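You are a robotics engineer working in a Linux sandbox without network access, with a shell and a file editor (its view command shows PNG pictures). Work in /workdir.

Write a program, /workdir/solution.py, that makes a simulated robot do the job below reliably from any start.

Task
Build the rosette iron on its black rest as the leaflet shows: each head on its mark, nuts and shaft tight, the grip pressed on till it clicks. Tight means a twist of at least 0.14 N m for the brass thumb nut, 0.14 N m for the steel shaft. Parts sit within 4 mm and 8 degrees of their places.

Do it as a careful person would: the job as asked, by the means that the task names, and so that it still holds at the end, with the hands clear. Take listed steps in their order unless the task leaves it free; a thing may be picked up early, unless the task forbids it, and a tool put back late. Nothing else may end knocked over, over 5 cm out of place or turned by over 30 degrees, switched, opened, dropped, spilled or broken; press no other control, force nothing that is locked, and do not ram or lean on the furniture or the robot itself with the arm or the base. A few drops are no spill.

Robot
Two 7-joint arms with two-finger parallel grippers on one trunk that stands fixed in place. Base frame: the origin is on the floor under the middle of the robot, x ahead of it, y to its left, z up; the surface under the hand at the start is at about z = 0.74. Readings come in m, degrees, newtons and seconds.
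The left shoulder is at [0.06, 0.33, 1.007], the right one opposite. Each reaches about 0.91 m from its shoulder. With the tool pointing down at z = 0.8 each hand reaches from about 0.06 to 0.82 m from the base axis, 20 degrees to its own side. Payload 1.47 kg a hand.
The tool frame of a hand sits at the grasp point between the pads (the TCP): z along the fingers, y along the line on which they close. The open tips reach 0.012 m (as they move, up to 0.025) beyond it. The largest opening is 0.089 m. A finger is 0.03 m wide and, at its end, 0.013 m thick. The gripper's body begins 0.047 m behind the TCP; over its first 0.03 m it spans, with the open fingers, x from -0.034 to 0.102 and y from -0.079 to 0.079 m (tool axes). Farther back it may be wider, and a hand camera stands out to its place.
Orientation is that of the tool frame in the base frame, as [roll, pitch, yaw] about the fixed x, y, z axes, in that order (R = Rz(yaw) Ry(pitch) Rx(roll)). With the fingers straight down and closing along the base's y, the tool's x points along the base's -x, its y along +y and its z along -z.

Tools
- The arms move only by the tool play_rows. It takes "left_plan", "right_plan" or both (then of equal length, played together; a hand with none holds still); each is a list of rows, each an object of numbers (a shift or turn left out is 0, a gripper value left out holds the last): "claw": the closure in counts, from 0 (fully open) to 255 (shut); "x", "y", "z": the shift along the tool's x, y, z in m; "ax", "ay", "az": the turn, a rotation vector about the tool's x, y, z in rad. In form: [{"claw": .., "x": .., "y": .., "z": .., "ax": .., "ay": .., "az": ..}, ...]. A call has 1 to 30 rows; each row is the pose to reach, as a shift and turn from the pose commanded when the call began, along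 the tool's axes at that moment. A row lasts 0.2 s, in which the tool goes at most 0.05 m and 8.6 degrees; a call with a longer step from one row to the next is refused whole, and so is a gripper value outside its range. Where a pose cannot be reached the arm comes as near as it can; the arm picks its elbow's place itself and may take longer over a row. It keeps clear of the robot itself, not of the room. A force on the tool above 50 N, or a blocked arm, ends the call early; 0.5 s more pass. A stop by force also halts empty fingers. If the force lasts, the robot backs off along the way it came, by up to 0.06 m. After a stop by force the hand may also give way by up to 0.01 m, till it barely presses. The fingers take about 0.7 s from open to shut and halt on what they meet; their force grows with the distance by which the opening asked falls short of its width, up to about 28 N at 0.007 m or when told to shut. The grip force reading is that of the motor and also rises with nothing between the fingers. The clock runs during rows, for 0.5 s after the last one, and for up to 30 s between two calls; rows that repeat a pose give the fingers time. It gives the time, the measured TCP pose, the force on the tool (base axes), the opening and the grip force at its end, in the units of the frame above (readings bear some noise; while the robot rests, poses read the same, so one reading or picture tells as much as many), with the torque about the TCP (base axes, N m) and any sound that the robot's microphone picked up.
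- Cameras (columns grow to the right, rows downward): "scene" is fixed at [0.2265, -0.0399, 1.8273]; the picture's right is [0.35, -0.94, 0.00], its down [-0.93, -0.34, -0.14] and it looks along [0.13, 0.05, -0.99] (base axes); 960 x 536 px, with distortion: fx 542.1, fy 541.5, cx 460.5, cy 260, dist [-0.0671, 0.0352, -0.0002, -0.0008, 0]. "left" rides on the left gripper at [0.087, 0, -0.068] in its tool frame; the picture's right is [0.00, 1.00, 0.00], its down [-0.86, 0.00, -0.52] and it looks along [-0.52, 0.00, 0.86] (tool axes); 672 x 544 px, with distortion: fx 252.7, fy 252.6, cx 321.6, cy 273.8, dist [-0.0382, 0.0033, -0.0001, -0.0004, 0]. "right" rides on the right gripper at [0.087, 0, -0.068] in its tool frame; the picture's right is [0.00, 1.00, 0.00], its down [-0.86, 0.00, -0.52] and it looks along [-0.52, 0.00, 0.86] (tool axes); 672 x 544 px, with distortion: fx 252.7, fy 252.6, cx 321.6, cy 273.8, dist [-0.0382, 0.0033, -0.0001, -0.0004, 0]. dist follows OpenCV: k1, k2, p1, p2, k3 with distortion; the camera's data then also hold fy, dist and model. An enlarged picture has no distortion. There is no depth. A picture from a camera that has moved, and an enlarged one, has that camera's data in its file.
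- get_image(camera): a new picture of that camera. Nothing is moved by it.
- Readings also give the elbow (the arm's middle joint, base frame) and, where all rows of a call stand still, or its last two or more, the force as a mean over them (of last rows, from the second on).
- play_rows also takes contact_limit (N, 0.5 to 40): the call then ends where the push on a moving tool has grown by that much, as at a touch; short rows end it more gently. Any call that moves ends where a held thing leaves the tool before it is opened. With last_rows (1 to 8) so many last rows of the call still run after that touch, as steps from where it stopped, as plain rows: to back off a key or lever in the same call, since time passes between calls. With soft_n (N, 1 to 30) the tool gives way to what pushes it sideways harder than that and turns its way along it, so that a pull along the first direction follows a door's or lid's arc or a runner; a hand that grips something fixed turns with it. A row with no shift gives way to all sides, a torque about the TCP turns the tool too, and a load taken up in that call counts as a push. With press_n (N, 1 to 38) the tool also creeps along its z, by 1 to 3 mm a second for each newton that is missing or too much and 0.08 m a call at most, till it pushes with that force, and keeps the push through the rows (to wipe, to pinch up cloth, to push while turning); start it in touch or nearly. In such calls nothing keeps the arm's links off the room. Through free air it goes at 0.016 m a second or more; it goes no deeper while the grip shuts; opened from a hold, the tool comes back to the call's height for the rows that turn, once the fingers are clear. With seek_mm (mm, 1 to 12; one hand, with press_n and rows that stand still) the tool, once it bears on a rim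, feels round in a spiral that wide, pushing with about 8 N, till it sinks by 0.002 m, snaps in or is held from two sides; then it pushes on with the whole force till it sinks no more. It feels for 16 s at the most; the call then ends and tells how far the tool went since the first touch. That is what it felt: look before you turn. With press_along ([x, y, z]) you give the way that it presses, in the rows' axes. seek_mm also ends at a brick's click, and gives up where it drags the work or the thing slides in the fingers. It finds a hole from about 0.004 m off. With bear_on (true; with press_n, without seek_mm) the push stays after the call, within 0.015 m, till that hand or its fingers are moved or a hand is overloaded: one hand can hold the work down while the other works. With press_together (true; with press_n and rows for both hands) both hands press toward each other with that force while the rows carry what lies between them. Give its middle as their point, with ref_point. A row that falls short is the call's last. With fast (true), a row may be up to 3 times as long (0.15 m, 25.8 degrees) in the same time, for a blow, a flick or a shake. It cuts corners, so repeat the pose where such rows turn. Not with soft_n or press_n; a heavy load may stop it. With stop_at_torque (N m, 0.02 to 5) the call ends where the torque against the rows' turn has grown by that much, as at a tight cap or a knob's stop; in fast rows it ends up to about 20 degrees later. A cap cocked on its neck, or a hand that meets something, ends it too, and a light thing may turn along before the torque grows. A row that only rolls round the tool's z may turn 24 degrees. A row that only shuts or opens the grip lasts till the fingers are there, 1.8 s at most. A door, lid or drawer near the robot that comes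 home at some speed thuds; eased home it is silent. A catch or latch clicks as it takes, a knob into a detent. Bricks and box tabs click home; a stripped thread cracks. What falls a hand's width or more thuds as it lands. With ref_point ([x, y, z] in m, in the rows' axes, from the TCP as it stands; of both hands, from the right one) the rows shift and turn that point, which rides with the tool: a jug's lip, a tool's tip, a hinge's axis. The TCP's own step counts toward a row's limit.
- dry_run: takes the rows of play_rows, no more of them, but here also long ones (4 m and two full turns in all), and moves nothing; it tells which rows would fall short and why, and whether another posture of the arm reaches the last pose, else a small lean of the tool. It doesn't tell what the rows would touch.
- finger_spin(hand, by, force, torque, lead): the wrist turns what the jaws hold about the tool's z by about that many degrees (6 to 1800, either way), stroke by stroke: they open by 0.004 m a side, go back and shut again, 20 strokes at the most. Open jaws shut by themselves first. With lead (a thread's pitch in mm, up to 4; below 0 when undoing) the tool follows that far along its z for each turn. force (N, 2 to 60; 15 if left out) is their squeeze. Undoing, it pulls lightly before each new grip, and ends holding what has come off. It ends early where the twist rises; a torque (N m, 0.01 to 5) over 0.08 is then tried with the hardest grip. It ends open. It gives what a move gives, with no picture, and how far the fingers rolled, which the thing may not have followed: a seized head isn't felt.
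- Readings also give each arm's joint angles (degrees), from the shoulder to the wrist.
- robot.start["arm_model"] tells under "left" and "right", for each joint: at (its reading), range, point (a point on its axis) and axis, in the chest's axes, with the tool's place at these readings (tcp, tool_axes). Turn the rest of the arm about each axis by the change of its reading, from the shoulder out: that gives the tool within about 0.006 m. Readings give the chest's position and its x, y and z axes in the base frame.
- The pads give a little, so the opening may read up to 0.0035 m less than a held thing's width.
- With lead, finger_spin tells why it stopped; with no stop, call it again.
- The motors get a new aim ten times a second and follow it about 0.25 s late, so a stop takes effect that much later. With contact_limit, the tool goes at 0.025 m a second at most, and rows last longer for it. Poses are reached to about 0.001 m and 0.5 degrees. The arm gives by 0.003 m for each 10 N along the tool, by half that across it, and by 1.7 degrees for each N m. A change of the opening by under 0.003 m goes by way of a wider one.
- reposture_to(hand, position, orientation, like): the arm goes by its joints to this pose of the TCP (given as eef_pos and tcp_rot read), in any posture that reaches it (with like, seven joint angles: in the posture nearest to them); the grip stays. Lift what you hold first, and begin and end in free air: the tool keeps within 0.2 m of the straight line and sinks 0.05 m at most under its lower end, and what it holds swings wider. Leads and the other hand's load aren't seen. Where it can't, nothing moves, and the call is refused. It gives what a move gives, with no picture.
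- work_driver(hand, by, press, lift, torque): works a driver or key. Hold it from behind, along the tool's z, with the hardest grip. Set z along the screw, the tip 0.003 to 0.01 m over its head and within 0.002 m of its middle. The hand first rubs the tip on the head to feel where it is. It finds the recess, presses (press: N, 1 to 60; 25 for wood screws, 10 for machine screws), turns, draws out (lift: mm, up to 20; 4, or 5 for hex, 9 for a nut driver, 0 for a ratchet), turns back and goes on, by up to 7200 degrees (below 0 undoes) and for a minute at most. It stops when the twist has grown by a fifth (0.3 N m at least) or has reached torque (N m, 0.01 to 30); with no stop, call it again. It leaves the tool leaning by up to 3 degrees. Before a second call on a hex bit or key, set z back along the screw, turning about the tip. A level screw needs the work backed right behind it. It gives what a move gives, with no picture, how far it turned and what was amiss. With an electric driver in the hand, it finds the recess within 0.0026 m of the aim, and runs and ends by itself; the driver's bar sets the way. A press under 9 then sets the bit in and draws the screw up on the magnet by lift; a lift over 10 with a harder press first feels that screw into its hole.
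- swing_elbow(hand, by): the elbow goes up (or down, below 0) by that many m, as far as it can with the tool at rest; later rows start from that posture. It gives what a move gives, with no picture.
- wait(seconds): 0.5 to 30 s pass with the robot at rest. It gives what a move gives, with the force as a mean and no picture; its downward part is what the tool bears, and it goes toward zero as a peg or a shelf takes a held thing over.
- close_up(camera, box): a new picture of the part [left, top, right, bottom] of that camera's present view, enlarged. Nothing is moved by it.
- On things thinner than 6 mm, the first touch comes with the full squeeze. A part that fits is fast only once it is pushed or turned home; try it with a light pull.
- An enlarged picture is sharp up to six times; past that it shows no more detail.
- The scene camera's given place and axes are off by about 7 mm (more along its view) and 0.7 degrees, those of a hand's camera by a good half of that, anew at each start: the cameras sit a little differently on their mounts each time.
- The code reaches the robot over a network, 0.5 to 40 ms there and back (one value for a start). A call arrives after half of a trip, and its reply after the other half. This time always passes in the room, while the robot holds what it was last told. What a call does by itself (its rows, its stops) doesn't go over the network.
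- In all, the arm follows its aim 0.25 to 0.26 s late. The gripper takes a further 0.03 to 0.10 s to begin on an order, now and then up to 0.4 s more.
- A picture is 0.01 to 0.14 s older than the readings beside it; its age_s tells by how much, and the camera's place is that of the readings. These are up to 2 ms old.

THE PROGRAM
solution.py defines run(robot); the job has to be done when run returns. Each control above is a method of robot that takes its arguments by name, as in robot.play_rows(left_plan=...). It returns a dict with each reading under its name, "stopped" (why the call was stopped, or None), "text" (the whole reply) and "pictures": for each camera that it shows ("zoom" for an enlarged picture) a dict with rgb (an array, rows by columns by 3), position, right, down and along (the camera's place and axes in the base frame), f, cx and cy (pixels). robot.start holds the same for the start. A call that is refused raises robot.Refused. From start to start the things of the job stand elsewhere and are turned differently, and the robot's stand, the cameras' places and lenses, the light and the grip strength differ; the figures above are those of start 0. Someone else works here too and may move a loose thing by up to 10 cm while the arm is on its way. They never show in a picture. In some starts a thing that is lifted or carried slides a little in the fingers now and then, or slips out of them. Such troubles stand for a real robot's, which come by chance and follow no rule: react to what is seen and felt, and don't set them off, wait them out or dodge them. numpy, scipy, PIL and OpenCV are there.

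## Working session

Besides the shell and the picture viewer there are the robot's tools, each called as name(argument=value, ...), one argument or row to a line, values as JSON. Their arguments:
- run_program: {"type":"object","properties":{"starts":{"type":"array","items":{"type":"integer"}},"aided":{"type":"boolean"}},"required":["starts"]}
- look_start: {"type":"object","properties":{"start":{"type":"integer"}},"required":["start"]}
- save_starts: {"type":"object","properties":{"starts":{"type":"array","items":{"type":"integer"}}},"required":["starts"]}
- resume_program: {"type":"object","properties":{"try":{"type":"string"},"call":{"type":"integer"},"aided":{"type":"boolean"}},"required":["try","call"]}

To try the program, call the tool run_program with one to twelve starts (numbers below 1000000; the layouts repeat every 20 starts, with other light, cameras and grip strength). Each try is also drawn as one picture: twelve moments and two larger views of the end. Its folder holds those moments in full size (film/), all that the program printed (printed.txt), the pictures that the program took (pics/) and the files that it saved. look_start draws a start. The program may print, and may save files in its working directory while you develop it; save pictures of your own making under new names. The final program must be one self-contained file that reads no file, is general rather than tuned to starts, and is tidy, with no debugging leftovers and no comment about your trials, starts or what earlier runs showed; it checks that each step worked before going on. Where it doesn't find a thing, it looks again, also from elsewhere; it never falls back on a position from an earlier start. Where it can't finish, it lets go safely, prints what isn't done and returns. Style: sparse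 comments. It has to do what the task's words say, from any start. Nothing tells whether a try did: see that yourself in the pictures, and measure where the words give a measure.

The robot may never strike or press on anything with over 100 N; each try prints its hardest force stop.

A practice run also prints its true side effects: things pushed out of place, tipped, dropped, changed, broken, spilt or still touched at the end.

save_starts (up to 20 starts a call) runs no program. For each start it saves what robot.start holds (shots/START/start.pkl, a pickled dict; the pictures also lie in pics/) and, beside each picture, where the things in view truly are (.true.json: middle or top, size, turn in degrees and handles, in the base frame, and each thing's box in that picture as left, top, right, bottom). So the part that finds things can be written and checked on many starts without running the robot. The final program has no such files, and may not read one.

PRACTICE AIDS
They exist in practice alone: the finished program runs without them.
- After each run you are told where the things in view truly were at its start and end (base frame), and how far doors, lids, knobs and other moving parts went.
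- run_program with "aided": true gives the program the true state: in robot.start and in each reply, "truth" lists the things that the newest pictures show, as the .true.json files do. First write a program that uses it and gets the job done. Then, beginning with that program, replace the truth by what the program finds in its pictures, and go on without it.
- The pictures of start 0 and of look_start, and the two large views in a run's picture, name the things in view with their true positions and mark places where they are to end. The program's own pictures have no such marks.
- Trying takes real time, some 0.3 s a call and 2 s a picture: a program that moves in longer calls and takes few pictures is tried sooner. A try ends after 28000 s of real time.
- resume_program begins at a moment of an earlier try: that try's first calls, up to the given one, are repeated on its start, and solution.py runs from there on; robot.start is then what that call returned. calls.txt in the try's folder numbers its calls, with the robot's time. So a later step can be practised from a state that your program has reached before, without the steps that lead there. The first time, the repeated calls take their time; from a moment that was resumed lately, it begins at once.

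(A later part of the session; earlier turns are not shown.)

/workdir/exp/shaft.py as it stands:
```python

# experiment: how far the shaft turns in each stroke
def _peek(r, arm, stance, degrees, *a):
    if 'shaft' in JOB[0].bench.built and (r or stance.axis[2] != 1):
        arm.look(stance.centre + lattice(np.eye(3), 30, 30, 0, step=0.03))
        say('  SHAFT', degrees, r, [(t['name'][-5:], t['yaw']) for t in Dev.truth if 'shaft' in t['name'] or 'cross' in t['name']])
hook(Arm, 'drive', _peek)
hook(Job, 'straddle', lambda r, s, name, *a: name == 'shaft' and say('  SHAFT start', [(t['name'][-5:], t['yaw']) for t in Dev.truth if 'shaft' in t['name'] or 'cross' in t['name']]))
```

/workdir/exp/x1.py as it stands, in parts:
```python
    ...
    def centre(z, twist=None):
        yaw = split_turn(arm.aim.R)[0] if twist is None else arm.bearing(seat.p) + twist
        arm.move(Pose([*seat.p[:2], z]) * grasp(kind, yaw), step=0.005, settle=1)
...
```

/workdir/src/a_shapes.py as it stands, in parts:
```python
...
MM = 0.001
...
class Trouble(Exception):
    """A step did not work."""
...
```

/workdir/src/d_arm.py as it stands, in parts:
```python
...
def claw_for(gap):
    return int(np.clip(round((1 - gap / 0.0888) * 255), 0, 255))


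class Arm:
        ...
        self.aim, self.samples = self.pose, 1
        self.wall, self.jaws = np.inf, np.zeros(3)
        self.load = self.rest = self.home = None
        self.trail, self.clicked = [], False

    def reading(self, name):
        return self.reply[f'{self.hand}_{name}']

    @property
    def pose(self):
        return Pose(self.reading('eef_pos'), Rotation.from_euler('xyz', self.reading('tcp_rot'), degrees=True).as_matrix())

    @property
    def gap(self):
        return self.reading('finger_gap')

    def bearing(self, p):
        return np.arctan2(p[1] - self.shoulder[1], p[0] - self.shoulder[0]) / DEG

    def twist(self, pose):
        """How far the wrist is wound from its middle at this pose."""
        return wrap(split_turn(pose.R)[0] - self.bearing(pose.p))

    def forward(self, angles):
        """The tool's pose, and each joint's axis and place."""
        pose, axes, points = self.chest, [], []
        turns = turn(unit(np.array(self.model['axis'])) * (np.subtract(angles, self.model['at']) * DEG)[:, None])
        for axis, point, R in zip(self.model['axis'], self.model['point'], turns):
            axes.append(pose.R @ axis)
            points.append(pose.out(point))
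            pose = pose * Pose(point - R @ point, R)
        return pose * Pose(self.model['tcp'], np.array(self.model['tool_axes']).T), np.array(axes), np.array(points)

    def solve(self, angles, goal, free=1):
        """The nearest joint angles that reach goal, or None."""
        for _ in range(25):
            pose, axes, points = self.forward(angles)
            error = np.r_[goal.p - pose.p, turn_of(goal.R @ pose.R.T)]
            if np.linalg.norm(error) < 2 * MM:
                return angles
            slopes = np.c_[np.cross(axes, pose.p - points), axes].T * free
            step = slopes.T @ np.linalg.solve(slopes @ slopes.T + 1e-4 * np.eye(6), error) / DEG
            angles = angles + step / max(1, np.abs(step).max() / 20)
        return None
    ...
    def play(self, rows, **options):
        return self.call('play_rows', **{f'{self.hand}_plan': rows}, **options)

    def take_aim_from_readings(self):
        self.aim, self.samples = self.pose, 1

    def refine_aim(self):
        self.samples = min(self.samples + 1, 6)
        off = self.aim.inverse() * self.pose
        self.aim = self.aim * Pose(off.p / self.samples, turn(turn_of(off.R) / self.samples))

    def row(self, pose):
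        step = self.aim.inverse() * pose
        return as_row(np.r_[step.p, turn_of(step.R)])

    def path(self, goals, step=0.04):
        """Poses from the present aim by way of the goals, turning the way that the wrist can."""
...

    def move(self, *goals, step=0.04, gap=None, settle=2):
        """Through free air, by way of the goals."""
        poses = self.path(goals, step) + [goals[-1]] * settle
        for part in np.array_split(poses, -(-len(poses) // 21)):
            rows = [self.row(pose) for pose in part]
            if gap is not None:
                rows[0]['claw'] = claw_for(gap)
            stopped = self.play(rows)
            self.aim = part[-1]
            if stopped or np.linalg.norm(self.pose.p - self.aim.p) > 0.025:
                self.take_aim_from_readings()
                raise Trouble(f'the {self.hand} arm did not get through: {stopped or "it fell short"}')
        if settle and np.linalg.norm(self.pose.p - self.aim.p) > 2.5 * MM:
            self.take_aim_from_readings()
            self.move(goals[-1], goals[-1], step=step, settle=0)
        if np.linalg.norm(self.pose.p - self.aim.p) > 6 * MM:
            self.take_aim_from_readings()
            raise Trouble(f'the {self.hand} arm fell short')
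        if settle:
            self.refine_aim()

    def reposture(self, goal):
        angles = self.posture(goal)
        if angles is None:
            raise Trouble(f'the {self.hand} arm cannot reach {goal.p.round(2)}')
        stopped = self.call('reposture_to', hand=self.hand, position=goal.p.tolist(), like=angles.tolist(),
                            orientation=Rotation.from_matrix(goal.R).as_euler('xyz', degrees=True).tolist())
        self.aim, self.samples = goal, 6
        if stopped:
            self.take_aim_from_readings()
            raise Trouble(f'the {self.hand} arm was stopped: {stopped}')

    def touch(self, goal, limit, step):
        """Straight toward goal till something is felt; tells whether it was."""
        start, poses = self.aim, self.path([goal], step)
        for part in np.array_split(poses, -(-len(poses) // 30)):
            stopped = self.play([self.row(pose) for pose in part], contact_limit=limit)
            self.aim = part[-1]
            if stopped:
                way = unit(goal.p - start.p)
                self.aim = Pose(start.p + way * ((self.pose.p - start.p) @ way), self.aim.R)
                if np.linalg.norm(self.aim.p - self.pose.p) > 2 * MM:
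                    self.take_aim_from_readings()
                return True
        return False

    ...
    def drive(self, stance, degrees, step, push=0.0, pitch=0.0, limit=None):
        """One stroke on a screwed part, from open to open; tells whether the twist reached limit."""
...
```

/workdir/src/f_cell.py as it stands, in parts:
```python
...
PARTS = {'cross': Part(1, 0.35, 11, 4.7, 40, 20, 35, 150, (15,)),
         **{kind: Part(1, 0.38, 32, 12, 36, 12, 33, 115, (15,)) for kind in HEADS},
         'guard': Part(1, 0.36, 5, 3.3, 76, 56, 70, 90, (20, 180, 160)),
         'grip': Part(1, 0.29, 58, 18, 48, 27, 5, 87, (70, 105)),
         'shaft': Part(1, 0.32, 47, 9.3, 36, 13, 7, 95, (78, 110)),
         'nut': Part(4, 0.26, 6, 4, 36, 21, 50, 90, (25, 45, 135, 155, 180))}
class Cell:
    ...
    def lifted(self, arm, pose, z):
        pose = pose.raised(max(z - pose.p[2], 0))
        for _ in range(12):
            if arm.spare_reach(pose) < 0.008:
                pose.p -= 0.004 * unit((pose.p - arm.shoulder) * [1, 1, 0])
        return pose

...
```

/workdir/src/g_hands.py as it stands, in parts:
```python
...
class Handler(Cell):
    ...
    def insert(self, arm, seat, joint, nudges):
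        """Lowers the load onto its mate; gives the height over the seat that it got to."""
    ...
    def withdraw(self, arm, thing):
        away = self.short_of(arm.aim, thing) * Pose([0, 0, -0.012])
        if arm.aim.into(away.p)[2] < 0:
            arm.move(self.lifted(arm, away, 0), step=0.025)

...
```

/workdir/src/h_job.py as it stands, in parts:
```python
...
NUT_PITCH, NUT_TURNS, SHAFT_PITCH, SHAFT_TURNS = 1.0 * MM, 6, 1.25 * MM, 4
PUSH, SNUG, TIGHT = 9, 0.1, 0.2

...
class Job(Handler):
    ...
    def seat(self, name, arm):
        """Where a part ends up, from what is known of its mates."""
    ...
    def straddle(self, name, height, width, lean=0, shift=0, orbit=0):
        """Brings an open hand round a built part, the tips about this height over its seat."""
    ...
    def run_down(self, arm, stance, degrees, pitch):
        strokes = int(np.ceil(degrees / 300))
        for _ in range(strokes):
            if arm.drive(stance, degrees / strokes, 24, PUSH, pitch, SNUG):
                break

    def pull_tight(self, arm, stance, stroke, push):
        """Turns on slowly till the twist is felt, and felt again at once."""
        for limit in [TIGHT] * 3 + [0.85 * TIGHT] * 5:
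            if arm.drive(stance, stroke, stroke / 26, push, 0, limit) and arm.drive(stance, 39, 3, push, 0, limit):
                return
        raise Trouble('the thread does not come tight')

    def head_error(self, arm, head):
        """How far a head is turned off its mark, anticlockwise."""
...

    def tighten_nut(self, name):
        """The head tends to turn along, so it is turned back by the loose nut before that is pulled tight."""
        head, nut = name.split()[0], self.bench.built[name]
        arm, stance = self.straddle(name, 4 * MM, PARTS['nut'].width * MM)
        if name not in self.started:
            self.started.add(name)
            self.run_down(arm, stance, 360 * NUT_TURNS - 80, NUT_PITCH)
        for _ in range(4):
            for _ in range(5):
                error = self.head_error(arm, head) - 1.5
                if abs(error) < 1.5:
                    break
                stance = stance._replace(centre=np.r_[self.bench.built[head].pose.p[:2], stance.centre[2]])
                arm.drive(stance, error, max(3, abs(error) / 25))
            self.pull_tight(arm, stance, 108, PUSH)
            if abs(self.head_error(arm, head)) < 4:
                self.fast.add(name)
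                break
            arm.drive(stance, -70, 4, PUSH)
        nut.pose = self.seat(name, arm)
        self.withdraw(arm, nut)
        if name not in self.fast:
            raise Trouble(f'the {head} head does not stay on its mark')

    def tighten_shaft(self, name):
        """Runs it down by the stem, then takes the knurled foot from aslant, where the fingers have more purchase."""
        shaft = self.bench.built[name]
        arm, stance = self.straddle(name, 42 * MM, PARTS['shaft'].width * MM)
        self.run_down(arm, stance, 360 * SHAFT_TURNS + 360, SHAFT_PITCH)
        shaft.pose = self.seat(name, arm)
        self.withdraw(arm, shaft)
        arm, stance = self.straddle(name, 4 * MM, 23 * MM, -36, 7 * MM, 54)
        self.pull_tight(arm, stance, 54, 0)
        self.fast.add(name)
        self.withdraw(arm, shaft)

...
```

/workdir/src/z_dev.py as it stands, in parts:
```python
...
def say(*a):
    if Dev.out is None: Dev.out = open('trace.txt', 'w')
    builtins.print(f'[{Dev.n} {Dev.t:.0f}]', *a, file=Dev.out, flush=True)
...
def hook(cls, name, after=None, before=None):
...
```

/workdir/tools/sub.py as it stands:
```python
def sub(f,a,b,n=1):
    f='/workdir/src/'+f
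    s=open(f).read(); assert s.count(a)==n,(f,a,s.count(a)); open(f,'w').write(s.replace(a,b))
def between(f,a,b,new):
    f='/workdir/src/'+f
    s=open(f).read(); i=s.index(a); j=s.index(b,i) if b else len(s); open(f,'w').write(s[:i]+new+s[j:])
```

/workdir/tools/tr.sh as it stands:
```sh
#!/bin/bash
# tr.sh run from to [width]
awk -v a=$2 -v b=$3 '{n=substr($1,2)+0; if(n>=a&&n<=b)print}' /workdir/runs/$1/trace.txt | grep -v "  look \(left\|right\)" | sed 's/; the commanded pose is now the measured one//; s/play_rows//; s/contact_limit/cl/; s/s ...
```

```bash
cd /workdir && python3 - <<'E'
import sys; sys.path.insert(0,'tools')
from sub import *
between('d_arm.py', "    def move(self, *goals", "    def reposture", '''    @property
    def lag(self):
        return np.linalg.norm(self.pose.p - self.aim.p)

    def move(self, *goals, step=0.04, gap=None, settle=2):
        """Through free air, by way of the goals."""
        poses = self.path(goals, step) + [goals[-1]] * settle
        for part in np.array_split(poses, -(-len(poses) // 21)):
            rows = [self.row(pose) for pose in part]
            if gap is not None:
                rows[0]['claw'] = claw_for(gap)
            stopped = self.play(rows)
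            self.aim = part[-1]
            if stopped or self.lag > 0.025:
                self.take_aim_from_readings()
                raise Trouble(f'the {self.hand} arm did not get through: {stopped or "it fell short"}')
        if self.lag > (2 if settle else 6) * MM:
            self.play([self.row(self.aim)] * 3)
        if settle and self.lag > 2.5 * MM:
            self.take_aim_from_readings()
            self.move(goals[-1], goals[-1], goals[-1], step=step, settle=0)
        if self.lag > 6 * MM:
            self.take_aim_from_readings()
            raise Trouble(f'the {self.hand} arm fell short')
        if settle:
            self.refine_aim()

''')
sub('d_arm.py', "if np.linalg.norm(self.aim.p - self.pose.p) > 2 * MM:", "if self.lag > 2 * MM:")
between('h_job.py', "    def tighten_nut(self, name):", "    def tighten_shaft", '''    def true_up(self, arm, head, stance):
        """Turns a head onto its mark by its loose nut, which it follows in part when slightly lifted."""
        error, follows = self.head_error(arm, head) - 1.5, 0.8
        for _ in range(7):
            if abs(error) < 1.5:
                break
            stroke = np.clip(error / follows, -130, 50)
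            stance = stance._replace(centre=np.r_[self.bench.built[head].pose.p[:2], stance.centre[2]])
            arm.drive(stance, stroke, max(3, abs(stroke) / 25), -LIFT[0], limit=SNUG if stroke > 0 else None)
            before, error = error, self.head_error(arm, head) - 1.5
            follows = np.clip((before - error) / stroke, follows / 2, 1)

    def tighten_nut(self, name):
        """The head tends to turn along, so it is turned back before the nut is pulled tight."""
        head, nut = name.split()[0], self.bench.built[name]
        arm, stance = self.straddle(name, 4 * MM, PARTS['nut'].width * MM)
        if name not in self.started:
            self.started.add(name)
            self.run_down(arm, stance, 360 * NUT_TURNS - 80, NUT_PITCH)
        for _ in range(4):
            self.true_up(arm, head, stance)
            self.pull_tight(arm, stance, 108, PUSH[0])
            if abs(self.head_error(arm, head)) < 4:
                self.fast.add(name)
                break
            arm.drive(stance, -70, 4, PUSH[0])
        nut.pose = self.seat(name, arm)
        self.withdraw(arm, nut)
        if name not in self.fast:
            raise Trouble(f'the {head} head does not stay on its mark')

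''')
sub('h_job.py', "PUSH, SNUG, TIGHT = 9, 0.1, 0.2", "PUSH, LIFT, SNUG, TIGHT = [9], [3], 0.1, 0.2")
sub('h_job.py', "24, PUSH, pitch, SNUG", "24, PUSH[0], pitch, SNUG")
E
cat > exp/lift.py <<'E'

# experiment: push and lift vary from nut to nut
def _vary(s, name):
    k = len(s.fast) + int(abs(s.robot.start['right_eef_pos'][0]) * 1e4)
    PUSH[0], LIFT[0] = (9, 18)[k % 2], (1.5, 1.5, 3, 3, 5, 5)[k % 6]
    say('  HEAD push', PUSH[0], 'lift', LIFT[0])
hook(Job, 'tighten_nut', None, _vary)
hook(Job, 'tighten_shaft', None, lambda s, name: PUSH.__setitem__(0, 9))
E
tools/build.sh exp/shaft.py exp/lift.py
```

```text
1927 solution.py
```

run_program(
  starts=[25,33,40,46],
  aided=true,
)

```text
start 25: the program ran to its end; ended at 1090 s after 560 calls; force stops 0; side effects: none; picture: runs/018_start25/film.png
truly, at the start (base frame, m): star head middle [0.547, 0.169, 0.773], turned -99.0 degrees; heart head middle [0.455, 0.345, 0.778], turned 71.0 degrees; wheel head middle [0.579, 0.404, 0.773], turned -1.0 degrees; flower head middle [0.363, 0.539, 0.773], turned -103.0 degrees; steel cross middle [0.573, 0.057, 0.759], turned -169.0 degrees; copper splash guard middle [0.439, -0.112, 0.753], turned 48.0 degrees; brass thumb nut middle [0.631, -0.275, 0.746], turned 37.0 degrees; brass thumb nut middle [0.576, -0.189, 0.754], turned -19.0 degrees; brass thumb nut middle [0.638, -0.112, 0.746], turned 28.0 degrees; brass thumb nut middle [0.361, -0.052, 0.754], turned -86.0 degrees; steel shaft middle [0.552, -0.103, 0.799], turned -91.0 degrees; wooden grip middle [0.266, 0.006, 0.782], turned 81.0 degrees; green drying board middle [0.452, -0.114, 0.759], turned -91.0 degrees; green silicone mat middle [0.404, 0.353, 0.742], turned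 -85.0 degrees; black iron rest middle [0.4, 0.14, 0.746], turned -90.0 degrees; yellow mould pin middle [0.496, -0.355, 0.78], turned -90.0 degrees
truly, at the end (base frame, m): star head middle [0.363, 0.179, 0.782], turned -87.0 degrees; heart head middle [0.355, 0.101, 0.782], turned -89.0 degrees; wheel head middle [0.441, 0.101, 0.782], turned -43.0 degrees; flower head middle [0.44, 0.181, 0.782], turned -150.0 degrees; steel cross middle [0.401, 0.141, 0.81], turned 180.0 degrees; copper splash guard middle [0.401, 0.141, 0.866], turned 78.0 degrees; brass thumb nut middle [0.36, 0.102, 0.805], turned 65.0 degrees; brass thumb nut middle [0.441, 0.101, 0.805], turned -2.0 degrees; brass thumb nut middle [0.44, 0.181, 0.805], turned 57.0 degrees; brass thumb nut middle [0.361, 0.179, 0.805], turned -70.0 degrees; steel shaft middle [0.401, 0.141, 0.864], turned -55.0 degrees; wooden grip middle [0.401, 0.141, 0.914], turned 82.0 degrees; yellow mould pin middle [0.496, -0.355, 0.78], turned -90.0 degrees; short mould wall middle [0.422, -0.375, 0.779], turned -90.0 degrees; yellow mould pin middle [0.496, -0.405, 0.78], turned -90.0 degrees; yellow mould pin middle [0.496, -0.455, 0.78], turned -90.0 degrees
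[90] the wheel head on its mark: the wheel does not sit in its place
[212] the nut on the star head tight: _peek() got an unexpected keyword argument 'limit'
[279] the nut on the flower head tight: _peek() got an unexpected keyword argument 'limit'
[342] the nut on the heart head tight: _peek() got an unexpected keyword argument 'limit'
[428] the nut on the wheel head tight: _peek() got an unexpected keyword argument 'limit'
[435] the nut on the wheel head tight: _peek() got an unexpected keyword argument 'limit'
[542] the grip pressed home: the grip did not click home
[548] the grip pressed home: the grip did not click home
[554] the grip pressed home: the grip did not click home
[560] The iron is built.
[560] t 1090.5 calls 560 cpu 113

start 33: the program ran to its end; ended at 1165 s after 636 calls; force stops 0; side effects: none; picture: runs/018_start33/film.png
truly, at the start (base frame, m): star head middle [0.262, 0.116, 0.773], turned 82.0 degrees; heart head middle [0.574, -0.009, 0.773], turned -142.0 degrees; wheel head middle [0.317, 0.277, 0.778], turned 175.0 degrees; flower head middle [0.459, 0.114, 0.778], turned 70.0 degrees; steel cross middle [0.461, -0.265, 0.763], turned 81.0 degrees; copper splash guard middle [0.534, -0.451, 0.753], turned 139.0 degrees; brass thumb nut middle [0.284, 0.043, 0.746], turned -131.0 degrees; brass thumb nut middle [0.572, -0.174, 0.746], turned 97.0 degrees; brass thumb nut middle [0.348, -0.437, 0.754], turned 46.0 degrees; brass thumb nut middle [0.267, -0.296, 0.746], turned -154.0 degrees; steel shaft middle [0.545, -0.328, 0.799], turned -90.0 degrees; wooden grip middle [0.358, -0.357, 0.79], turned 75.0 degrees; green silicone mat middle [0.399, 0.195, 0.742], turned -84.0 degrees; green drying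 board middle [0.445, -0.34, 0.759], turned -90.0 degrees; black iron rest middle [0.4, -0.06, 0.746], turned -90.0 degrees; iron leaflet middle [0.762, -0.104, 0.873], turned -81.0 degrees
truly, at the end (base frame, m): star head middle [0.358, -0.018, 0.782], turned 55.0 degrees; heart head middle [0.355, -0.099, 0.782], turned -90.0 degrees; wheel head middle [0.44, -0.099, 0.782], turned 137.0 degrees; flower head middle [0.44, -0.02, 0.782], turned 90.0 degrees; steel cross middle [0.399, -0.06, 0.81], turned 90.0 degrees; copper splash guard middle [0.399, -0.06, 0.866], turned -159.0 degrees; brass thumb nut middle [0.44, -0.02, 0.805], turned -145.0 degrees; brass thumb nut middle [0.44, -0.099, 0.805], turned 91.0 degrees; brass thumb nut middle [0.36, -0.019, 0.805], turned 95.0 degrees; brass thumb nut middle [0.36, -0.099, 0.805], turned -143.0 degrees; wooden grip middle [0.399, -0.06, 0.914], turned 119.0 degrees; yellow mould pin middle [0.496, -0.555, 0.78], turned -90.0 degrees; short mould wall middle [0.422, -0.575, 0.779], turned -90.0 degrees; yellow mould pin middle [0.496, -0.605, 0.78], turned -90.0 degrees; yellow mould pin middle [0.496, -0.655, 0.78], turned -90.0 degrees; long mould wall middle [0.371, -0.63, 0.779], turned -90.0 degrees
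[236] the nut on the flower head tight: _peek() got an unexpected keyword argument 'limit'
[243] the nut on the flower head tight: _peek() got an unexpected keyword argument 'limit'
[251] the nut on the flower head tight: _peek() got an unexpected keyword argument 'limit'
[259] the nut on the flower head tight: _peek() got an unexpected keyword argument 'limit'
[266] the nut on the flower head tight: _peek() got an unexpected keyword argument 'limit'
[352] the nut on the star head tight: _peek() got an unexpected keyword argument 'limit'
[420] the nut on the wheel head tight: _peek() got an unexpected keyword argument 'limit'
[427] the nut on the wheel head tight: _peek() got an unexpected keyword argument 'limit'
[434] the nut on the wheel head tight: _peek() got an unexpected keyword argument 'limit'
[505] the nut on the heart head tight: _peek() got an unexpected keyword argument 'limit'
[512] the nut on the heart head tight: _peek() got an unexpected keyword argument 'limit'
[636] The iron is built.
[636] t 1165.3 calls 636 cpu 119

start 40: the program ran to its end; ended at 958 s after 489 calls; force stops 0; side effects: none; picture: runs/018_start40/film.png
truly, at the start (base frame, m): star head middle [0.435, 0.372, 0.773], turned -32.0 degrees; heart head middle [0.297, 0.271, 0.776], turned -48.0 degrees; wheel head middle [0.566, 0.244, 0.773], turned 146.0 degrees; flower head middle [0.591, 0.097, 0.773], turned -45.0 degrees; steel cross middle [0.425, -0.255, 0.763], turned -90.0 degrees; copper splash guard middle [0.473, -0.365, 0.753], turned 144.0 degrees; brass thumb nut middle [0.288, -0.052, 0.746], turned -12.0 degrees; brass thumb nut middle [0.323, -0.424, 0.746], turned 118.0 degrees; brass thumb nut middle [0.46, -0.145, 0.754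], turned -10.0 degrees; brass thumb nut middle [0.648, -0.335, 0.746], turned 171.0 degrees; steel shaft middle [0.535, -0.243, 0.799], turned -90.0 degrees; wooden grip middle [0.574, -0.055, 0.782], turned 83.0 degrees; green drying board middle [0.435, -0.255, 0.759], turned -90.0 degrees; black iron rest middle [0.4, -0.01, 0.746], turned -90.0 degrees; green silicone mat middle [0.41, 0.225, 0.742], turned -90.0 degrees; iron leaflet middle [0.77, 0.029, 0.873], turned -83.0 degrees
truly, at the end (base frame, m): star head middle [0.363, 0.029, 0.782], turned -89.0 degrees; heart head middle [0.355, -0.049, 0.782], turned -89.0 degrees; wheel head middle [0.44, -0.05, 0.782], turned 135.0 degrees; flower head middle [0.44, 0.029, 0.782], turned -29.0 degrees; steel cross middle [0.4, -0.011, 0.81], turned -90.0 degrees; copper splash guard middle [0.4, -0.011, 0.866], turned -157.0 degrees; brass thumb nut middle [0.44, 0.029, 0.805], turned 4.0 degrees; brass thumb nut middle [0.36, -0.049, 0.805], turned 146.0 degrees; brass thumb nut middle [0.36, 0.029, 0.805], turned -16.0 degrees; brass thumb nut middle [0.44, -0.05, 0.805], turned 180.0 degrees; steel shaft middle [0.4, -0.011, 0.864], turned -44.0 degrees; wooden grip middle [0.4, -0.011, 0.914], turned 98.0 degrees; yellow mould pin middle [0.496, -0.506, 0.78], turned -90.0 degrees; short mould wall middle [0.422, -0.525, 0.779], turned -90.0 degrees; yellow mould pin middle [0.496, -0.555, 0.78], turned -90.0 degrees; yellow mould pin middle [0.496, -0.605, 0.78], turned -90.0 degrees
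[188] the nut on the flower head tight: _peek() got an unexpected keyword argument 'limit'
[246] the nut on the star head tight: _peek() got an unexpected keyword argument 'limit'
[253] the nut on the star head tight: _peek() got an unexpected keyword argument 'limit'
[260] the nut on the star head tight: _peek() got an unexpected keyword argument 'limit'
[327] the nut on the wheel head tight: _peek() got an unexpected keyword argument 'limit'
[386] the nut on the heart head tight: _peek() got an unexpected keyword argument 'limit'
[489] The iron is built.
[489] t 957.7 calls 489 cpu 94

start 46: the program ran to its end; ended at 1675 s after 636 calls; force stops 0; side effects: none; picture: runs/018_start46/film.png
truly, at the start (base frame, m): star head middle [0.476, 0.279, 0.778], turned -155.0 degrees; heart head middle [0.364, 0.297, 0.778], turned 35.0 degrees; wheel head middle [0.277, 0.281, 0.777], turned 67.0 degrees; flower head middle [0.535, 0.05, 0.773], turned -144.0 degrees; steel cross middle [0.382, -0.196, 0.763], turned 154.0 degrees; copper splash guard middle [0.586, -0.347, 0.749], turned 11.0 degrees; brass thumb nut middle [0.527, -0.426, 0.746], turned 77.0 degrees; brass thumb nut middle [0.582, -0.071, 0.746], turned -124.0 degrees; brass thumb nut middle [0.431, -0.418, 0.746], turned -16.0 degrees; brass thumb nut middle [0.347, -0.408, 0.746], turned 81.0 degrees; steel shaft middle [0.52, -0.219, 0.799], turned -86.0 degrees; wooden grip middle [0.431, 0.143, 0.787], turned -42.0 degrees; black iron rest middle [0.4, -0.01, 0.746], turned -90.0 degrees; green drying board middle [0.421, -0.238, 0.759], turned -86.0 degrees; iron leaflet middle [0.733, -0.037, 0.873], turned -90.0 degrees; green silicone mat middle [0.389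, 0.233, 0.742], turned -85.0 degrees
truly, at the end (base frame, m): star head middle [0.361, 0.026, 0.782], turned -162.0 degrees; heart head middle [0.355, -0.051, 0.782], turned -88.0 degrees; wheel head middle [0.44, -0.05, 0.782], turned 45.0 degrees; flower head middle [0.44, 0.029, 0.782], turned -147.0 degrees; steel cross middle [0.4, -0.011, 0.81], turned 180.0 degrees; copper splash guard middle [0.4, -0.012, 0.866], turned 75.0 degrees; brass thumb nut middle [0.44, -0.05, 0.805], turned 101.0 degrees; brass thumb nut middle [0.44, 0.029, 0.805], turned -124.0 degrees; brass thumb nut middle [0.36, 0.029, 0.805], turned 26.0 degrees; brass thumb nut middle [0.36, -0.05, 0.805], turned 120.0 degrees; steel shaft middle [0.4, -0.011, 0.864], turned -56.0 degrees; wooden grip middle [0.431, 0.143, 0.787], turned -42.0 degrees; yellow mould pin middle [0.496, -0.505, 0.78], turned -90.0 degrees; short mould wall middle [0.422, -0.525, 0.779], turned -90.0 degrees; yellow mould pin middle [0.496, -0.555, 0.78], turned -90.0 degrees; yellow mould pin middle [0.496, -0.605, 0.78], turned -90.0 degrees
[163] the nut on the flower head tight: _peek() got an unexpected keyword argument 'limit'
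[232] the nut on the star head tight: _peek() got an unexpected keyword argument 'limit'
[293] the nut on the wheel head tight: _peek() got an unexpected keyword argument 'limit'
[300] the nut on the wheel head tight: _peek() got an unexpected keyword argument 'limit'
[358] the nut on the heart head tight: _peek() got an unexpected keyword argument 'limit'
[480] the grip on the shaft: the grip is not where it was
[491] the grip on the shaft: the grip is not where it was
[514] the grip on the shaft: the grip is not where it was
[521] the grip on the shaft: the grip is not where it was
[529] the grip on the shaft: the grip is not where it was
[541] the grip on the shaft: the grip is not where it was
[565] the grip on the shaft: the grip is not where it was
[569] the grip on the shaft: the grip is not where it was
[575] the grip on the shaft: the grip is not where it was
[579] the grip on the shaft: the grip is not where it was
[585] the grip on the shaft: the grip is not where it was
[593] the grip on the shaft: the grip is not where it was
[624] the grip on the shaft: the grip is not where it was
[635] the grip on the shaft: the grip is not where it was
[636] Not done: the grip on the shaft; the grip pressed home.
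[636] t 1675.4 calls 636 cpu 736
```

```bash
cd /workdir; sed -i 's/def _peek(r, arm, stance, degrees, \*a):/def _peek(r, arm, stance, degrees, *a, **k):/' exp/shaft.py; for s in 25 33 40 46; do echo "== $s"; grep -h "HEAD" runs/018_start$s/trace.txt | sed 's/.*HEAD//' | awk '/push/{printf "\n%s:", $0; next}{printf " %s(%s)", $3, $5}'; echo;  grep -h "SHAFT" runs/018_start$s/trace.txt | cut -c1-100; done
```

```text
== 25

 push 18 lift 1.5: -11.6(75.0])
 push 18 lift 1.5: 2.7(91.0]) 1.7(-71.0])
 push 9 lift 3: -12.3(157.0])
 push 9 lift 3: 2.8(173.0]) -0.1(56.0])
 push 18 lift 3: -2.8(-131.0])
 push 18 lift 3: 1.9(-126.0]) 0.7(65.0])
 push 9 lift 5: -2.7(106.0])
 push 9 lift 5: -2.8(111.0])
 push 9 lift 5: 1.9(116.0]) 1.5(-2.0])
[468 885]   SHAFT start [('cross', 179.0), ('shaft', -61.0)]
[484 927]   SHAFT 300.0 True [('cross', -180.0), ('shaft', -50.0)]
[494 948]   SHAFT start [('cross', -180.0), ('shaft', -50.0)]
[497 954]   SHAFT 54 True [('cross', 179.0), ('shaft', -54.0)]
[501 958]   SHAFT 39 True [('cross', 180.0), ('shaft', -55.0)]
== 33

 push 9 lift 1.5: -16.5(-43.0])
 push 9 lift 1.5: -8.5(-24.0])
 push 9 lift 1.5: -5.0(-12.0])
 push 9 lift 1.5: -3.5(-4.0])
 push 9 lift 1.5: -0.9(1.0])
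 push 9 lift 1.5: 2.0(4.0]) 1.0(-145.0])
 push 18 lift 1.5: -9.3(-128.0])
 push 18 lift 1.5: 0.6(-114.0]) 1.0(95.0])
 push 9 lift 3: -10.7(-157.0])
 push 9 lift 3: 4.3(-141.0])
 push 9 lift 3: 3.4(-144.0])
 push 9 lift 3: 2.8(-146.0]) 1.7(91.0])
 push 18 lift 3: -1.1(-5.0])
 push 18 lift 3: -0.9(-2.0])
 push 18 lift 3: 1.7(2.0]) -0.2(-142.0])
[555 1002]   SHAFT start [('cross', 90.0), ('shaft', -46.0)]
[571 1044]   SHAFT 300.0 True [('cross', 90.0), ('shaft', -34.0)]
[577 1061]   SHAFT start [('cross', 90.0), ('shaft', -34.0)]
[580 1064]   SHAFT 54 True [('cross', 90.0), ('shaft', -38.0)]
[583 1069]   SHAFT 39 True [('cross', 90.0), ('shaft', -43.0)]
== 40

 push 18 lift 1.5: -2.8(98.0])
 push 18 lift 1.5: 2.3(103.0]) 2.0(4.0])
 push 9 lift 3: -5.9(82.0])
 push 9 lift 3: 4.1(92.0])
 push 9 lift 3: 3.5(89.0])
 push 9 lift 3: 1.5(87.0]) 1.9(-15.0])
 push 18 lift 3: -1.0(-79.0])
 push 18 lift 3: 0.7(-75.0]) 0.1(-180.0])
 push 9 lift 5: -1.4(-109.0])
 push 9 lift 5: 2.3(-105.0]) 1.2(147.0])
[420 811]   SHAFT start [('cross', -90.0), ('shaft', -47.0)]
[436 854]   SHAFT 300.0 True [('cross', -89.0), ('shaft', -37.0)]
[442 871]   SHAFT start [('cross', -89.0), ('shaft', -37.0)]
[445 874]   SHAFT 54 True [('cross', -90.0), ('shaft', -41.0)]
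[448 876]   SHAFT 39 True [('cross', -90.0), ('shaft', -44.0)]
== 46

 push 9 lift 3: -5.3(-10.0])
 push 9 lift 3: 3.0(-2.0]) 2.2(-125.0])
 push 18 lift 3: -17.9(164.0])
 push 18 lift 3: 0.9(-172.0]) 1.1(27.0])
 push 9 lift 5: -6.7(-151.0])
 push 9 lift 5: 4.2(-141.0])
 push 9 lift 5: 1.1(-144.0]) -0.4(100.0])
 push 18 lift 5: -0.8(-108.0])
 push 18 lift 5: 1.7(-105.0]) 1.9(120.0])
[401 842]   SHAFT start [('cross', 179.0), ('shaft', -57.0)]
[417 884]   SHAFT 300.0 True [('cross', 179.0), ('shaft', -45.0)]
[423 900]   SHAFT start [('cross', 179.0), ('shaft', -45.0)]
[426 905]   SHAFT 54 True [('cross', 180.0), ('shaft', -49.0)]
[429 908]   SHAFT 39 True [('cross', 180.0), ('shaft', -56.0)]
```

```bash
cd /workdir && tools/tr.sh 018_start25 488 560 220
```

```text
[488 933] r 7 [496.6 84.1 961.1] [-179.8, 36.0, -30.3] F [0.7, 0.5, 0.4] Mz -0.03 gap 0.0328 q [24, 42, 11, 63, 25, 92, 62] 
[489 934] r 3 [496.5 84.2 961. ] [-179.8, 36.0, -30.3] F [-0.3, 0.1, 0.1] Mz -0.06 gap 0.0328 q [24, 42, 11, 63, 25, 92, 62] 
[490 936] r 3 [497.4 83.9 963.8] [-179.9, 36.0, -30.3] F [0.1, 0.0, -0.4] Mz -0.02 gap 0.0328 q [24, 42, 11, 62, 25, 93, 62] 
[491 936] locate cross True [401. 140.6 795.1] yaw 0.9 tilt 0.2 score 0.23 ERR [0.1 0.6 0.1] tyaw -0.9 ttilt 0
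[492 937] r 3 [491.3 87.7 954.5] [179.9, 36.1, -30.3] F [-0.3, -0.2, 0.0] Mz 0.02 gap 0.0328 q [25, 41, 11, 65, 25, 91, 62] 
[493 942] r 25 {'cl': 5} [454.1 109.7 894.2] [179.9, 36.1, -30.3] F [-0.2, -0.8, -0.1] Mz 0.0 gap 0.0328 q [27, 39, 12, 79, 26, 79, 59] 
[494 948] r 25 {'cl': 5} [417.4 131.4 834.4] [-180.0, 36.1, -30.3] F [0.4, 0.3, 0.5] Mz 0.03 gap 0.0328 q [30, 40, 13, 87, 28, 68, 58] 
[494 948] SHAFT start [('cross', -180.0), ('shaft', -50.0)]
[495 952] r 28 {'stop_at_torque': 0.2} [412.3 124.4 834.1] [179.7, 35.9, -53.8] F [-0.1, -1.0, -0.2] Mz -0.09 gap 0.022 q [30, 30, 13, 106, 40, 50, 67] stop 14 : the torque grew by the amount asked
[496 954] r 2 [412.3 124.5 834.2] [179.7, 35.9, -53.7] F [0.1, 0.4, -0.1] Mz 0.02 gap 0.0326 q [30, 30, 13, 106, 40, 50, 67] 
[497 954] SHAFT 54 True [('cross', 179.0), ('shaft', -54.0)]
[498 955] r 4 [414.3 128.9 833.6] [179.8, 35.9, -45.4] F [-0.6, 0.0, 0.8] Mz 0.02 gap 0.0326 q [30, 33, 13, 99, 35, 56, 64] 
[499 957] r 15 {'stop_at_torque': 0.2} [412.2 124.5 833.8] [179.8, 35.9, -55.5] F [-0.4, -1.1, -1.0] Mz 0.0 gap 0.0218 q [30, 29, 13, 107, 41, 48, 68] stop 7 : the torque grew by the amount asked
[500 958] r 2 [412.2 124.5 833.8] [179.8, 35.9, -55.5] F [-1.2, 0.2, 0.6] Mz 0.03 gap 0.0332 q [30, 29, 13, 107, 41, 48, 68] 
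[501 958] SHAFT 39 True [('cross', 180.0), ('shaft', -55.0)]
[502 961] r 9 [464.4 47.6 963.6] [179.8, 35.9, -55.5] F [-0.9, -0.5, 0.7] Mz 0.02 gap 0.0332 q [22, 18, 9, 100, 36, 70, 71] 
[502 961] DONE shaft cpu 93
[502 961] STEP place guard
[503 963] r 8 [417.4 -75.6 953.3] [179.7, 0.0, -60.1] F [0.0, 0.0, -0.1] Mz 0.0 gap 0.0332 q [27, -5, 8, 124, 1, 60, 95] 
[504 963] stock None 0 guard 0.439 -0.111 t0 1.88
[505 966] r 7 [ 440.7 -111.6 815.1] [179.8, 0.3, -60.1] F [-0.8, 0.8, -0.3] Mz 0.0 gap 0.0759 q [24, 9, 6, 134, -1, 37, 90] 
[506 966] measure guard [ 438.4 -111.7 748.2] yaw -0.0 tilt 0.0 score 0.64 ERR [-0.6 0.3 0.2] tyaw -0.0 ttilt 0
[507 969] r 3 [ 439.3 -111.4 815.4] [179.8, 0.3, -60.1] F [-0.1, 0.1, 0.8] Mz -0.01 gap 0.0759 q [24, 8, 6, 135, -1, 37, 90] 
[508 972] r 11 {'cl': 4} [ 438.5 -113. 771.5] [-179.9, 0.0, -60.1] F [0.2, 0.0, -0.2] Mz -0.01 gap 0.0759 q [25, 14, 5, 136, -3, 30, 92] 
[509 973] r 1 [ 438.6 -113. 771.7] [-179.8, 0.0, -60.1] F [-0.2, -0.5, 1.6] Mz -0.01 gap 0.053 q [25, 14, 5, 136, -3, 29, 92] 
[509 973] picked right guard [-1.2 0.4 23.5] yaw -60.1 tilt 180.0 lean 0
[510 976] r 15 [402.4 139.1 966.6] [-179.9, 0.0, -30.2] F [0.9, -0.6, -0.2] Mz 0.02 gap 0.053 q [39, 22, 18, 89, -7, 70, 89] 
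[511 976] prior [-1.2 0.4 23.5] yaw -60.1 tilt 180.0
[511 976] hold guard [-0.6 -0. 23.8] yaw -60.1 tilt 179.7 score 1.22 ERR [-0.5 0.1 -0.4] tyaw 0.0 ttilt 0
[511 976] locate shaft True [400.5 140.8 812.9] yaw 0.0 tilt 0.0 score 0.34 ERR [-0.5 0.9 -0.1] tyaw 0.0 ttilt 0
[511 976] insert at [400.5 140.9 860.9] yaw 30.0 tilt 0.0
[512 978] r 3 [401.6 139.6 965.7] [-179.9, 0.0, -30.2] F [-1.0, -1.0, -0.9] Mz 0.03 gap 0.053 q [39, 22, 18, 89, -7, 70, 89] 
[513 983] r 22 {'cl': 3} [401. 139.9 921.3] [-179.9, 0.1, -30.2] F [-0.2, 0.8, -1.1] Mz -0.02 gap 0.053 q [39, 24, 18, 94, -8, 63, 89] 
[514 988] r 21 {'cl': 3} [400.8 140.1 884.7] [-179.9, 0.0, -30.2] F [0.5, -0.1, 1.2] Mz 0.02 gap 0.053 q [39, 26, 17, 97, -9, 58, 90] stop 21 : TOUCH got
[514 988] inserted guard 0.0
[515 989] r 1 [400.8 140.1 884.6] [-179.9, 0.0, -30.2] F [-0.2, 0.1, 0.5] Mz -0.03 gap 0.0678 q [39, 26, 17, 97, -9, 58, 90] 
[516 990] r 4 [400.3 139.5 917.9] [-179.7, 0.0, -30.2] F [-0.2, 0.2, 0.5] Mz 0.02 gap 0.0678 q [39, 24, 18, 95, -8, 62, 89] 
[516 990] released guard [400.3 140.4 860.9] yaw 29.9 tilt 0.2 lean 0
[517 990] sits True guard [-0.4 0.3 -0.1] yaw -0.2 tilt 0.1 ERR [ 0. 1. -0.2] tyaw -0.0 ttilt 0
[517 990] DONE guard cpu 97
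[517 990] STEP place grip
[518 993] r 10 [ 354.7 78. 1011.8] [-179.8, -0.2, -79.9] F [-0.1, 0.3, 0.8] Mz 0.01 gap 0.0678 q [41, 5, 14, 104, -2, 71, 135] 
[519 993] stock grip 0 grip 0.266 0.006 t0 1.36
[519 993] LOST grip truth [([0.266, 0.006, 0.782], 0)] known [([0.266, 0.006, 0.786], 0, np.float64(1.36))]
[520 1005] r 5 [255.7 44.3 988.4] [180.0, 0.0, -75.1] F [-0.1, 0.7, -0.3] Mz 0.02 gap 0.0678 q [44, -10, 17, 124, 3, 66, 135] 
[521 1005] stock None 0 grip 0.265 0.006 t0 1.18
[522 1008] r 7 [264.7 6. 863.2] [180.0, 0.0, -75.1] F [0.5, -0.6, 0.5] Mz -0.04 gap 0.0476 q [42, -6, 17, 142, 2, 44, 132] 
[523 1008] measure grip [265.2 7.1 740.6] yaw -0.2 tilt 0.0 score 0.43 ERR [-0.8 1.1 0.6] tyaw 0.0 ttilt 0
[524 1010] r 3 [265.2 7.2 860. ] [180.0, 0.0, -75.1] F [0.3, -0.2, -0.4] Mz 0.02 gap 0.0476 q [42, -5, 17, 142, 2, 43, 132] 
[525 1014] r 14 {'cl': 4} [264.7 6.4 805. ] [179.9, -0.1, -75.1] F [-0.1, -0.5, 0.0] Mz -0.01 gap 0.0476 q [41, 3, 17, 144, -2, 33, 135] 
[526 1015] r 1 [264.8 6.5 805.2] [179.9, 0.0, -75.1] F [0.4, 0.2, -0.5] Mz 0.02 gap 0.0263 q [41, 3, 17, 144, -2, 33, 135] 
[526 1015] picked right grip [-0.4 0.2 64.6] yaw -74.9 tilt 180.0 lean 0
[527 1018] r 13 [ 399.6 140.9 1014.5] [180.0, 0.0, -74.7] F [-0.3, 0.3, -1.1] Mz 0.0 gap 0.0263 q [43, 21, 14, 82, -5, 77, 132] 
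[528 1018] prior [-0.4 0.2 64.6] yaw -74.9 tilt 180.0
[528 1018] hold grip [ 0.7 -0.5 64.5] yaw -74.9 tilt 179.2 score 1.20 ERR [-0.3 0.4 1.1] tyaw -0.0 ttilt 1
[528 1018] locate shaft False [400.5 140.8 812.9] yaw 0.0 tilt 0.0 score 0.13 ERR [-0.5 0.9 -0.1] tyaw 0.0 ttilt 0
[528 1018] insert at [400.5 140.9 871.9] yaw -0.0 tilt 0.0
[529 1020] r 3 [ 399.8 140.7 1014.6] [179.9, 0.7, -74.6] F [0.3, -0.6, -0.4] Mz 0.0 gap 0.0263 q [43, 21, 14, 82, -5, 77, 132] 
[530 1025] r 21 {'cl': 3} [400.6 140.5 972.4] [179.9, 0.7, -74.6] F [-0.1, 0.0, -0.3] Mz -0.01 gap 0.0263 q [43, 22, 14, 88, -5, 70, 132] 
[531 1029] r 21 {'cl': 3} [400.8 140.5 937.1] [179.8, 0.6, -74.6] F [0.8, 1.4, -0.7] Mz -0.06 gap 0.0263 q [43, 23, 14, 92, -5, 65, 132] heard: snap | stop 20 : TOUCH got
[531 1029] inserted grip 0.7
[532 1030] r 1 [400.7 140.6 938.4] [179.8, 0.6, -74.6] F [-1.3, 0.2, 0.5] Mz -0.01 gap 0.0386 q [43, 23, 14, 92, -5, 65, 132] 
[533 1032] r 5 [ 401.3 140.2 1005.9] [179.8, 0.6, -74.6] F [-0.3, -1.2, -0.1] Mz 0.0 gap 0.0386 q [43, 21, 14, 84, -4, 75, 131] 
[534 1033] r 3 [ 401.4 140.1 1005.6] [179.8, 0.6, -74.6] F [-0.5, 0.4, -0.3] Mz 0.02 gap 0.0386 q [43, 21, 14, 84, -4, 75, 131] 
[534 1033] released grip [401.1 140.5 872.6] yaw 0.3 tilt 0.2 lean 1
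[535 1033] sits True grip [-0. 0.1 1.2] yaw 0.3 tilt 0.6 ERR [-0.5 1.4 1.1] tyaw -0.0 ttilt 0
[535 1033] DONE grip cpu 113
[535 1033] STEP press_grip grip
[536 1034] r 3 [ 400.9 140.9 1014.6] [179.9, -0.1, -74.6] F [0.6, -0.1, -0.1] Mz 0.0 gap 0.0386 q [44, 22, 14, 82, -5, 78, 132] 
[537 1035] r 3 [ 400.9 140.8 1014.5] [179.9, -0.1, -74.6] F [-0.6, -1.0, 0.3] Mz 0.01 gap 0.0386 q [43, 22, 14, 82, -5, 78, 132] 
[538 1036] r 1 [ 400.9 140.8 1014.5] [179.9, -0.1, -74.6] F [0.0, -0.4, 0.8] Mz 0.02 gap 0.0001 q [43, 22, 14, 82, -5, 78, 132] 
[539 1041] r 21 {'cl': 12} [400.7 141. 993.3] [179.9, -0.1, -74.6] F [-0.2, -0.7, 1.0] Mz -0.03 gap 0.0001 q [43, 22, 14, 85, -5, 74, 132] 
[540 1045] r 20 {'cl': 12} [400.5 141.3 980.3] [-179.8, 0.0, -74.7] F [-2.6, -4.4, 10.2] Mz 0.0 gap 0.0001 q [43, 22, 13, 87, -5, 72, 132] 
[541 1046] r 1 {'cl': 22} [400.6 141.3 980.3] [-179.8, 0.0, -74.7] F [-3.0, -3.1, 9.3] Mz -0.04 gap 0.0001 q [43, 22, 13, 87, -5, 72, 132] 
[542 1048] r 5 [ 401.9 140.8 1021. ] [179.9, -0.1, -74.6] F [0.2, -0.6, 0.1] Mz 0.0 gap 0.0001 q [44, 22, 13, 80, -5, 79, 132] 
[542 1048] TROUBLE the grip pressed home: the grip did not click home
[542 1048] STEP press_grip grip
[543 1049] r 3 [ 400.7 141.1 1012.4] [179.9, -0.1, -74.6] F [0.5, -0.1, 0.5] Mz -0.04 gap 0.0001 q [44, 22, 13, 82, -5, 77, 132] 
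[544 1050] r 1 [ 400.7 141.1 1012.5] [179.9, -0.1, -74.6] F [0.0, 0.2, 0.6] Mz 0.02 gap 0.0001 q [44, 22, 13, 82, -5, 77, 132] 
[545 1054] r 20 {'cl': 12} [400.9 141.3 992.4] [179.9, -0.1, -74.6] F [0.2, -0.3, -0.2] Mz 0.03 gap 0.0001 q [44, 22, 13, 85, -5, 74, 132] 
[546 1058] r 20 {'cl': 12} [401.2 141.2 980.3] [-179.9, 0.0, -74.6] F [-3.0, -3.1, 9.6] Mz 0.02 gap 0.0001 q [44, 22, 13, 87, -5, 72, 132] 
[547 1059] r 1 {'cl': 22} [401.2 141.2 980.3] [-179.9, 0.0, -74.6] F [-2.5, -3.7, 10.6] Mz 0.0 gap 0.0001 q [44, 22, 13, 87, -5, 72, 132] 
[548 1061] r 5 [ 398.9 141.9 1020.7] [180.0, 0.2, -74.7] F [0.0, 0.2, -0.2] Mz 0.01 gap 0.0001 q [44, 21, 13, 81, -5, 78, 132] 
[548 1061] TROUBLE the grip pressed home: the grip did not click home
[548 1061] STEP press_grip grip
[549 1062] r 3 [ 399.7 141.6 1012.5] [180.0, 0.2, -74.7] F [0.0, 0.1, 0.5] Mz -0.03 gap 0.0001 q [44, 21, 13, 82, -5, 77, 132] 
[550 1063] r 1 [ 399.7 141.7 1012.7] [180.0, 0.2, -74.7] F [-0.6, 0.3, 0.4] Mz 0.0 gap 0.0001 q [44, 21, 13, 82, -5, 77, 132] 
[551 1067] r 20 {'cl': 12} [400.8 140.9 992.7] [180.0, 0.2, -74.7] F [0.7, 0.5, 0.1] Mz 0.0 gap 0.0001 q [44, 22, 13, 85, -5, 74, 132] 
[552 1072] r 20 {'cl': 12} [400.6 141.5 980. ] [-179.7, 0.4, -74.6] F [-0.5, -0.6, 9.0] Mz 0.02 gap 0.0001 q [44, 22, 13, 87, -5, 71, 132] 
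[553 1072] r 1 {'cl': 22} [400.6 141.4 980. ] [-179.7, 0.4, -74.6] F [-0.4, -0.2, 9.7] Mz 0.02 gap 0.0001 q [44, 22, 13, 87, -5, 71, 132] 
[554 1074] r 5 [ 401. 141.2 1021.5] [180.0, 0.2, -74.7] F [-0.1, -0.4, 0.9] Mz 0.0 gap 0.0001 q [44, 22, 13, 81, -5, 78, 132] 
[554 1074] TROUBLE the grip pressed home: the grip did not click home
[554 1074] STEP press_grip grip
[555 1075] r 3 [ 400.6 141.1 1012.9] [180.0, 0.2, -74.7] F [-0.1, -1.1, -0.3] Mz -0.02 gap 0.0001 q [44, 21, 13, 82, -5, 77, 132] 
[556 1076] r 1 [ 400.6 141.1 1013. ] [180.0, 0.2, -74.7] F [0.4, -0.2, -0.6] Mz -0.01 gap 0.0001 q [44, 21, 13, 82, -5, 77, 132] 
[557 1080] r 21 {'cl': 12} [401.5 140.6 991.5] [180.0, 0.1, -74.7] F [0.6, 0.3, -0.6] Mz -0.01 gap 0.0001 q [44, 22, 13, 85, -5, 74, 132] 
[558 1085] r 20 {'cl': 12} [401. 140.7 980.5] [180.0, 0.1, -74.7] F [0.2, -0.5, 0.6] Mz 0.01 gap 0.0001 q [44, 22, 13, 87, -5, 72, 132] stop 20 : TOUCH got
[559 1087] r 5 [ 401.1 140.4 1020.5] [180.0, 0.2, -74.7] F [0.2, -0.2, -0.1] Mz 0.02 gap 0.0001 q [44, 21, 13, 81, -5, 78, 132] 
[559 1087] DONE grip cpu 113
[560 1090] r 15 [ 419.5 -341.3 1039.8] [-179.9, -0.1, -0.2] F [-1.0, 0.6, -0.2] Mz -0.01 gap 0.0001 q [23, -25, -20, 128, -9, 76, 7] 
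```

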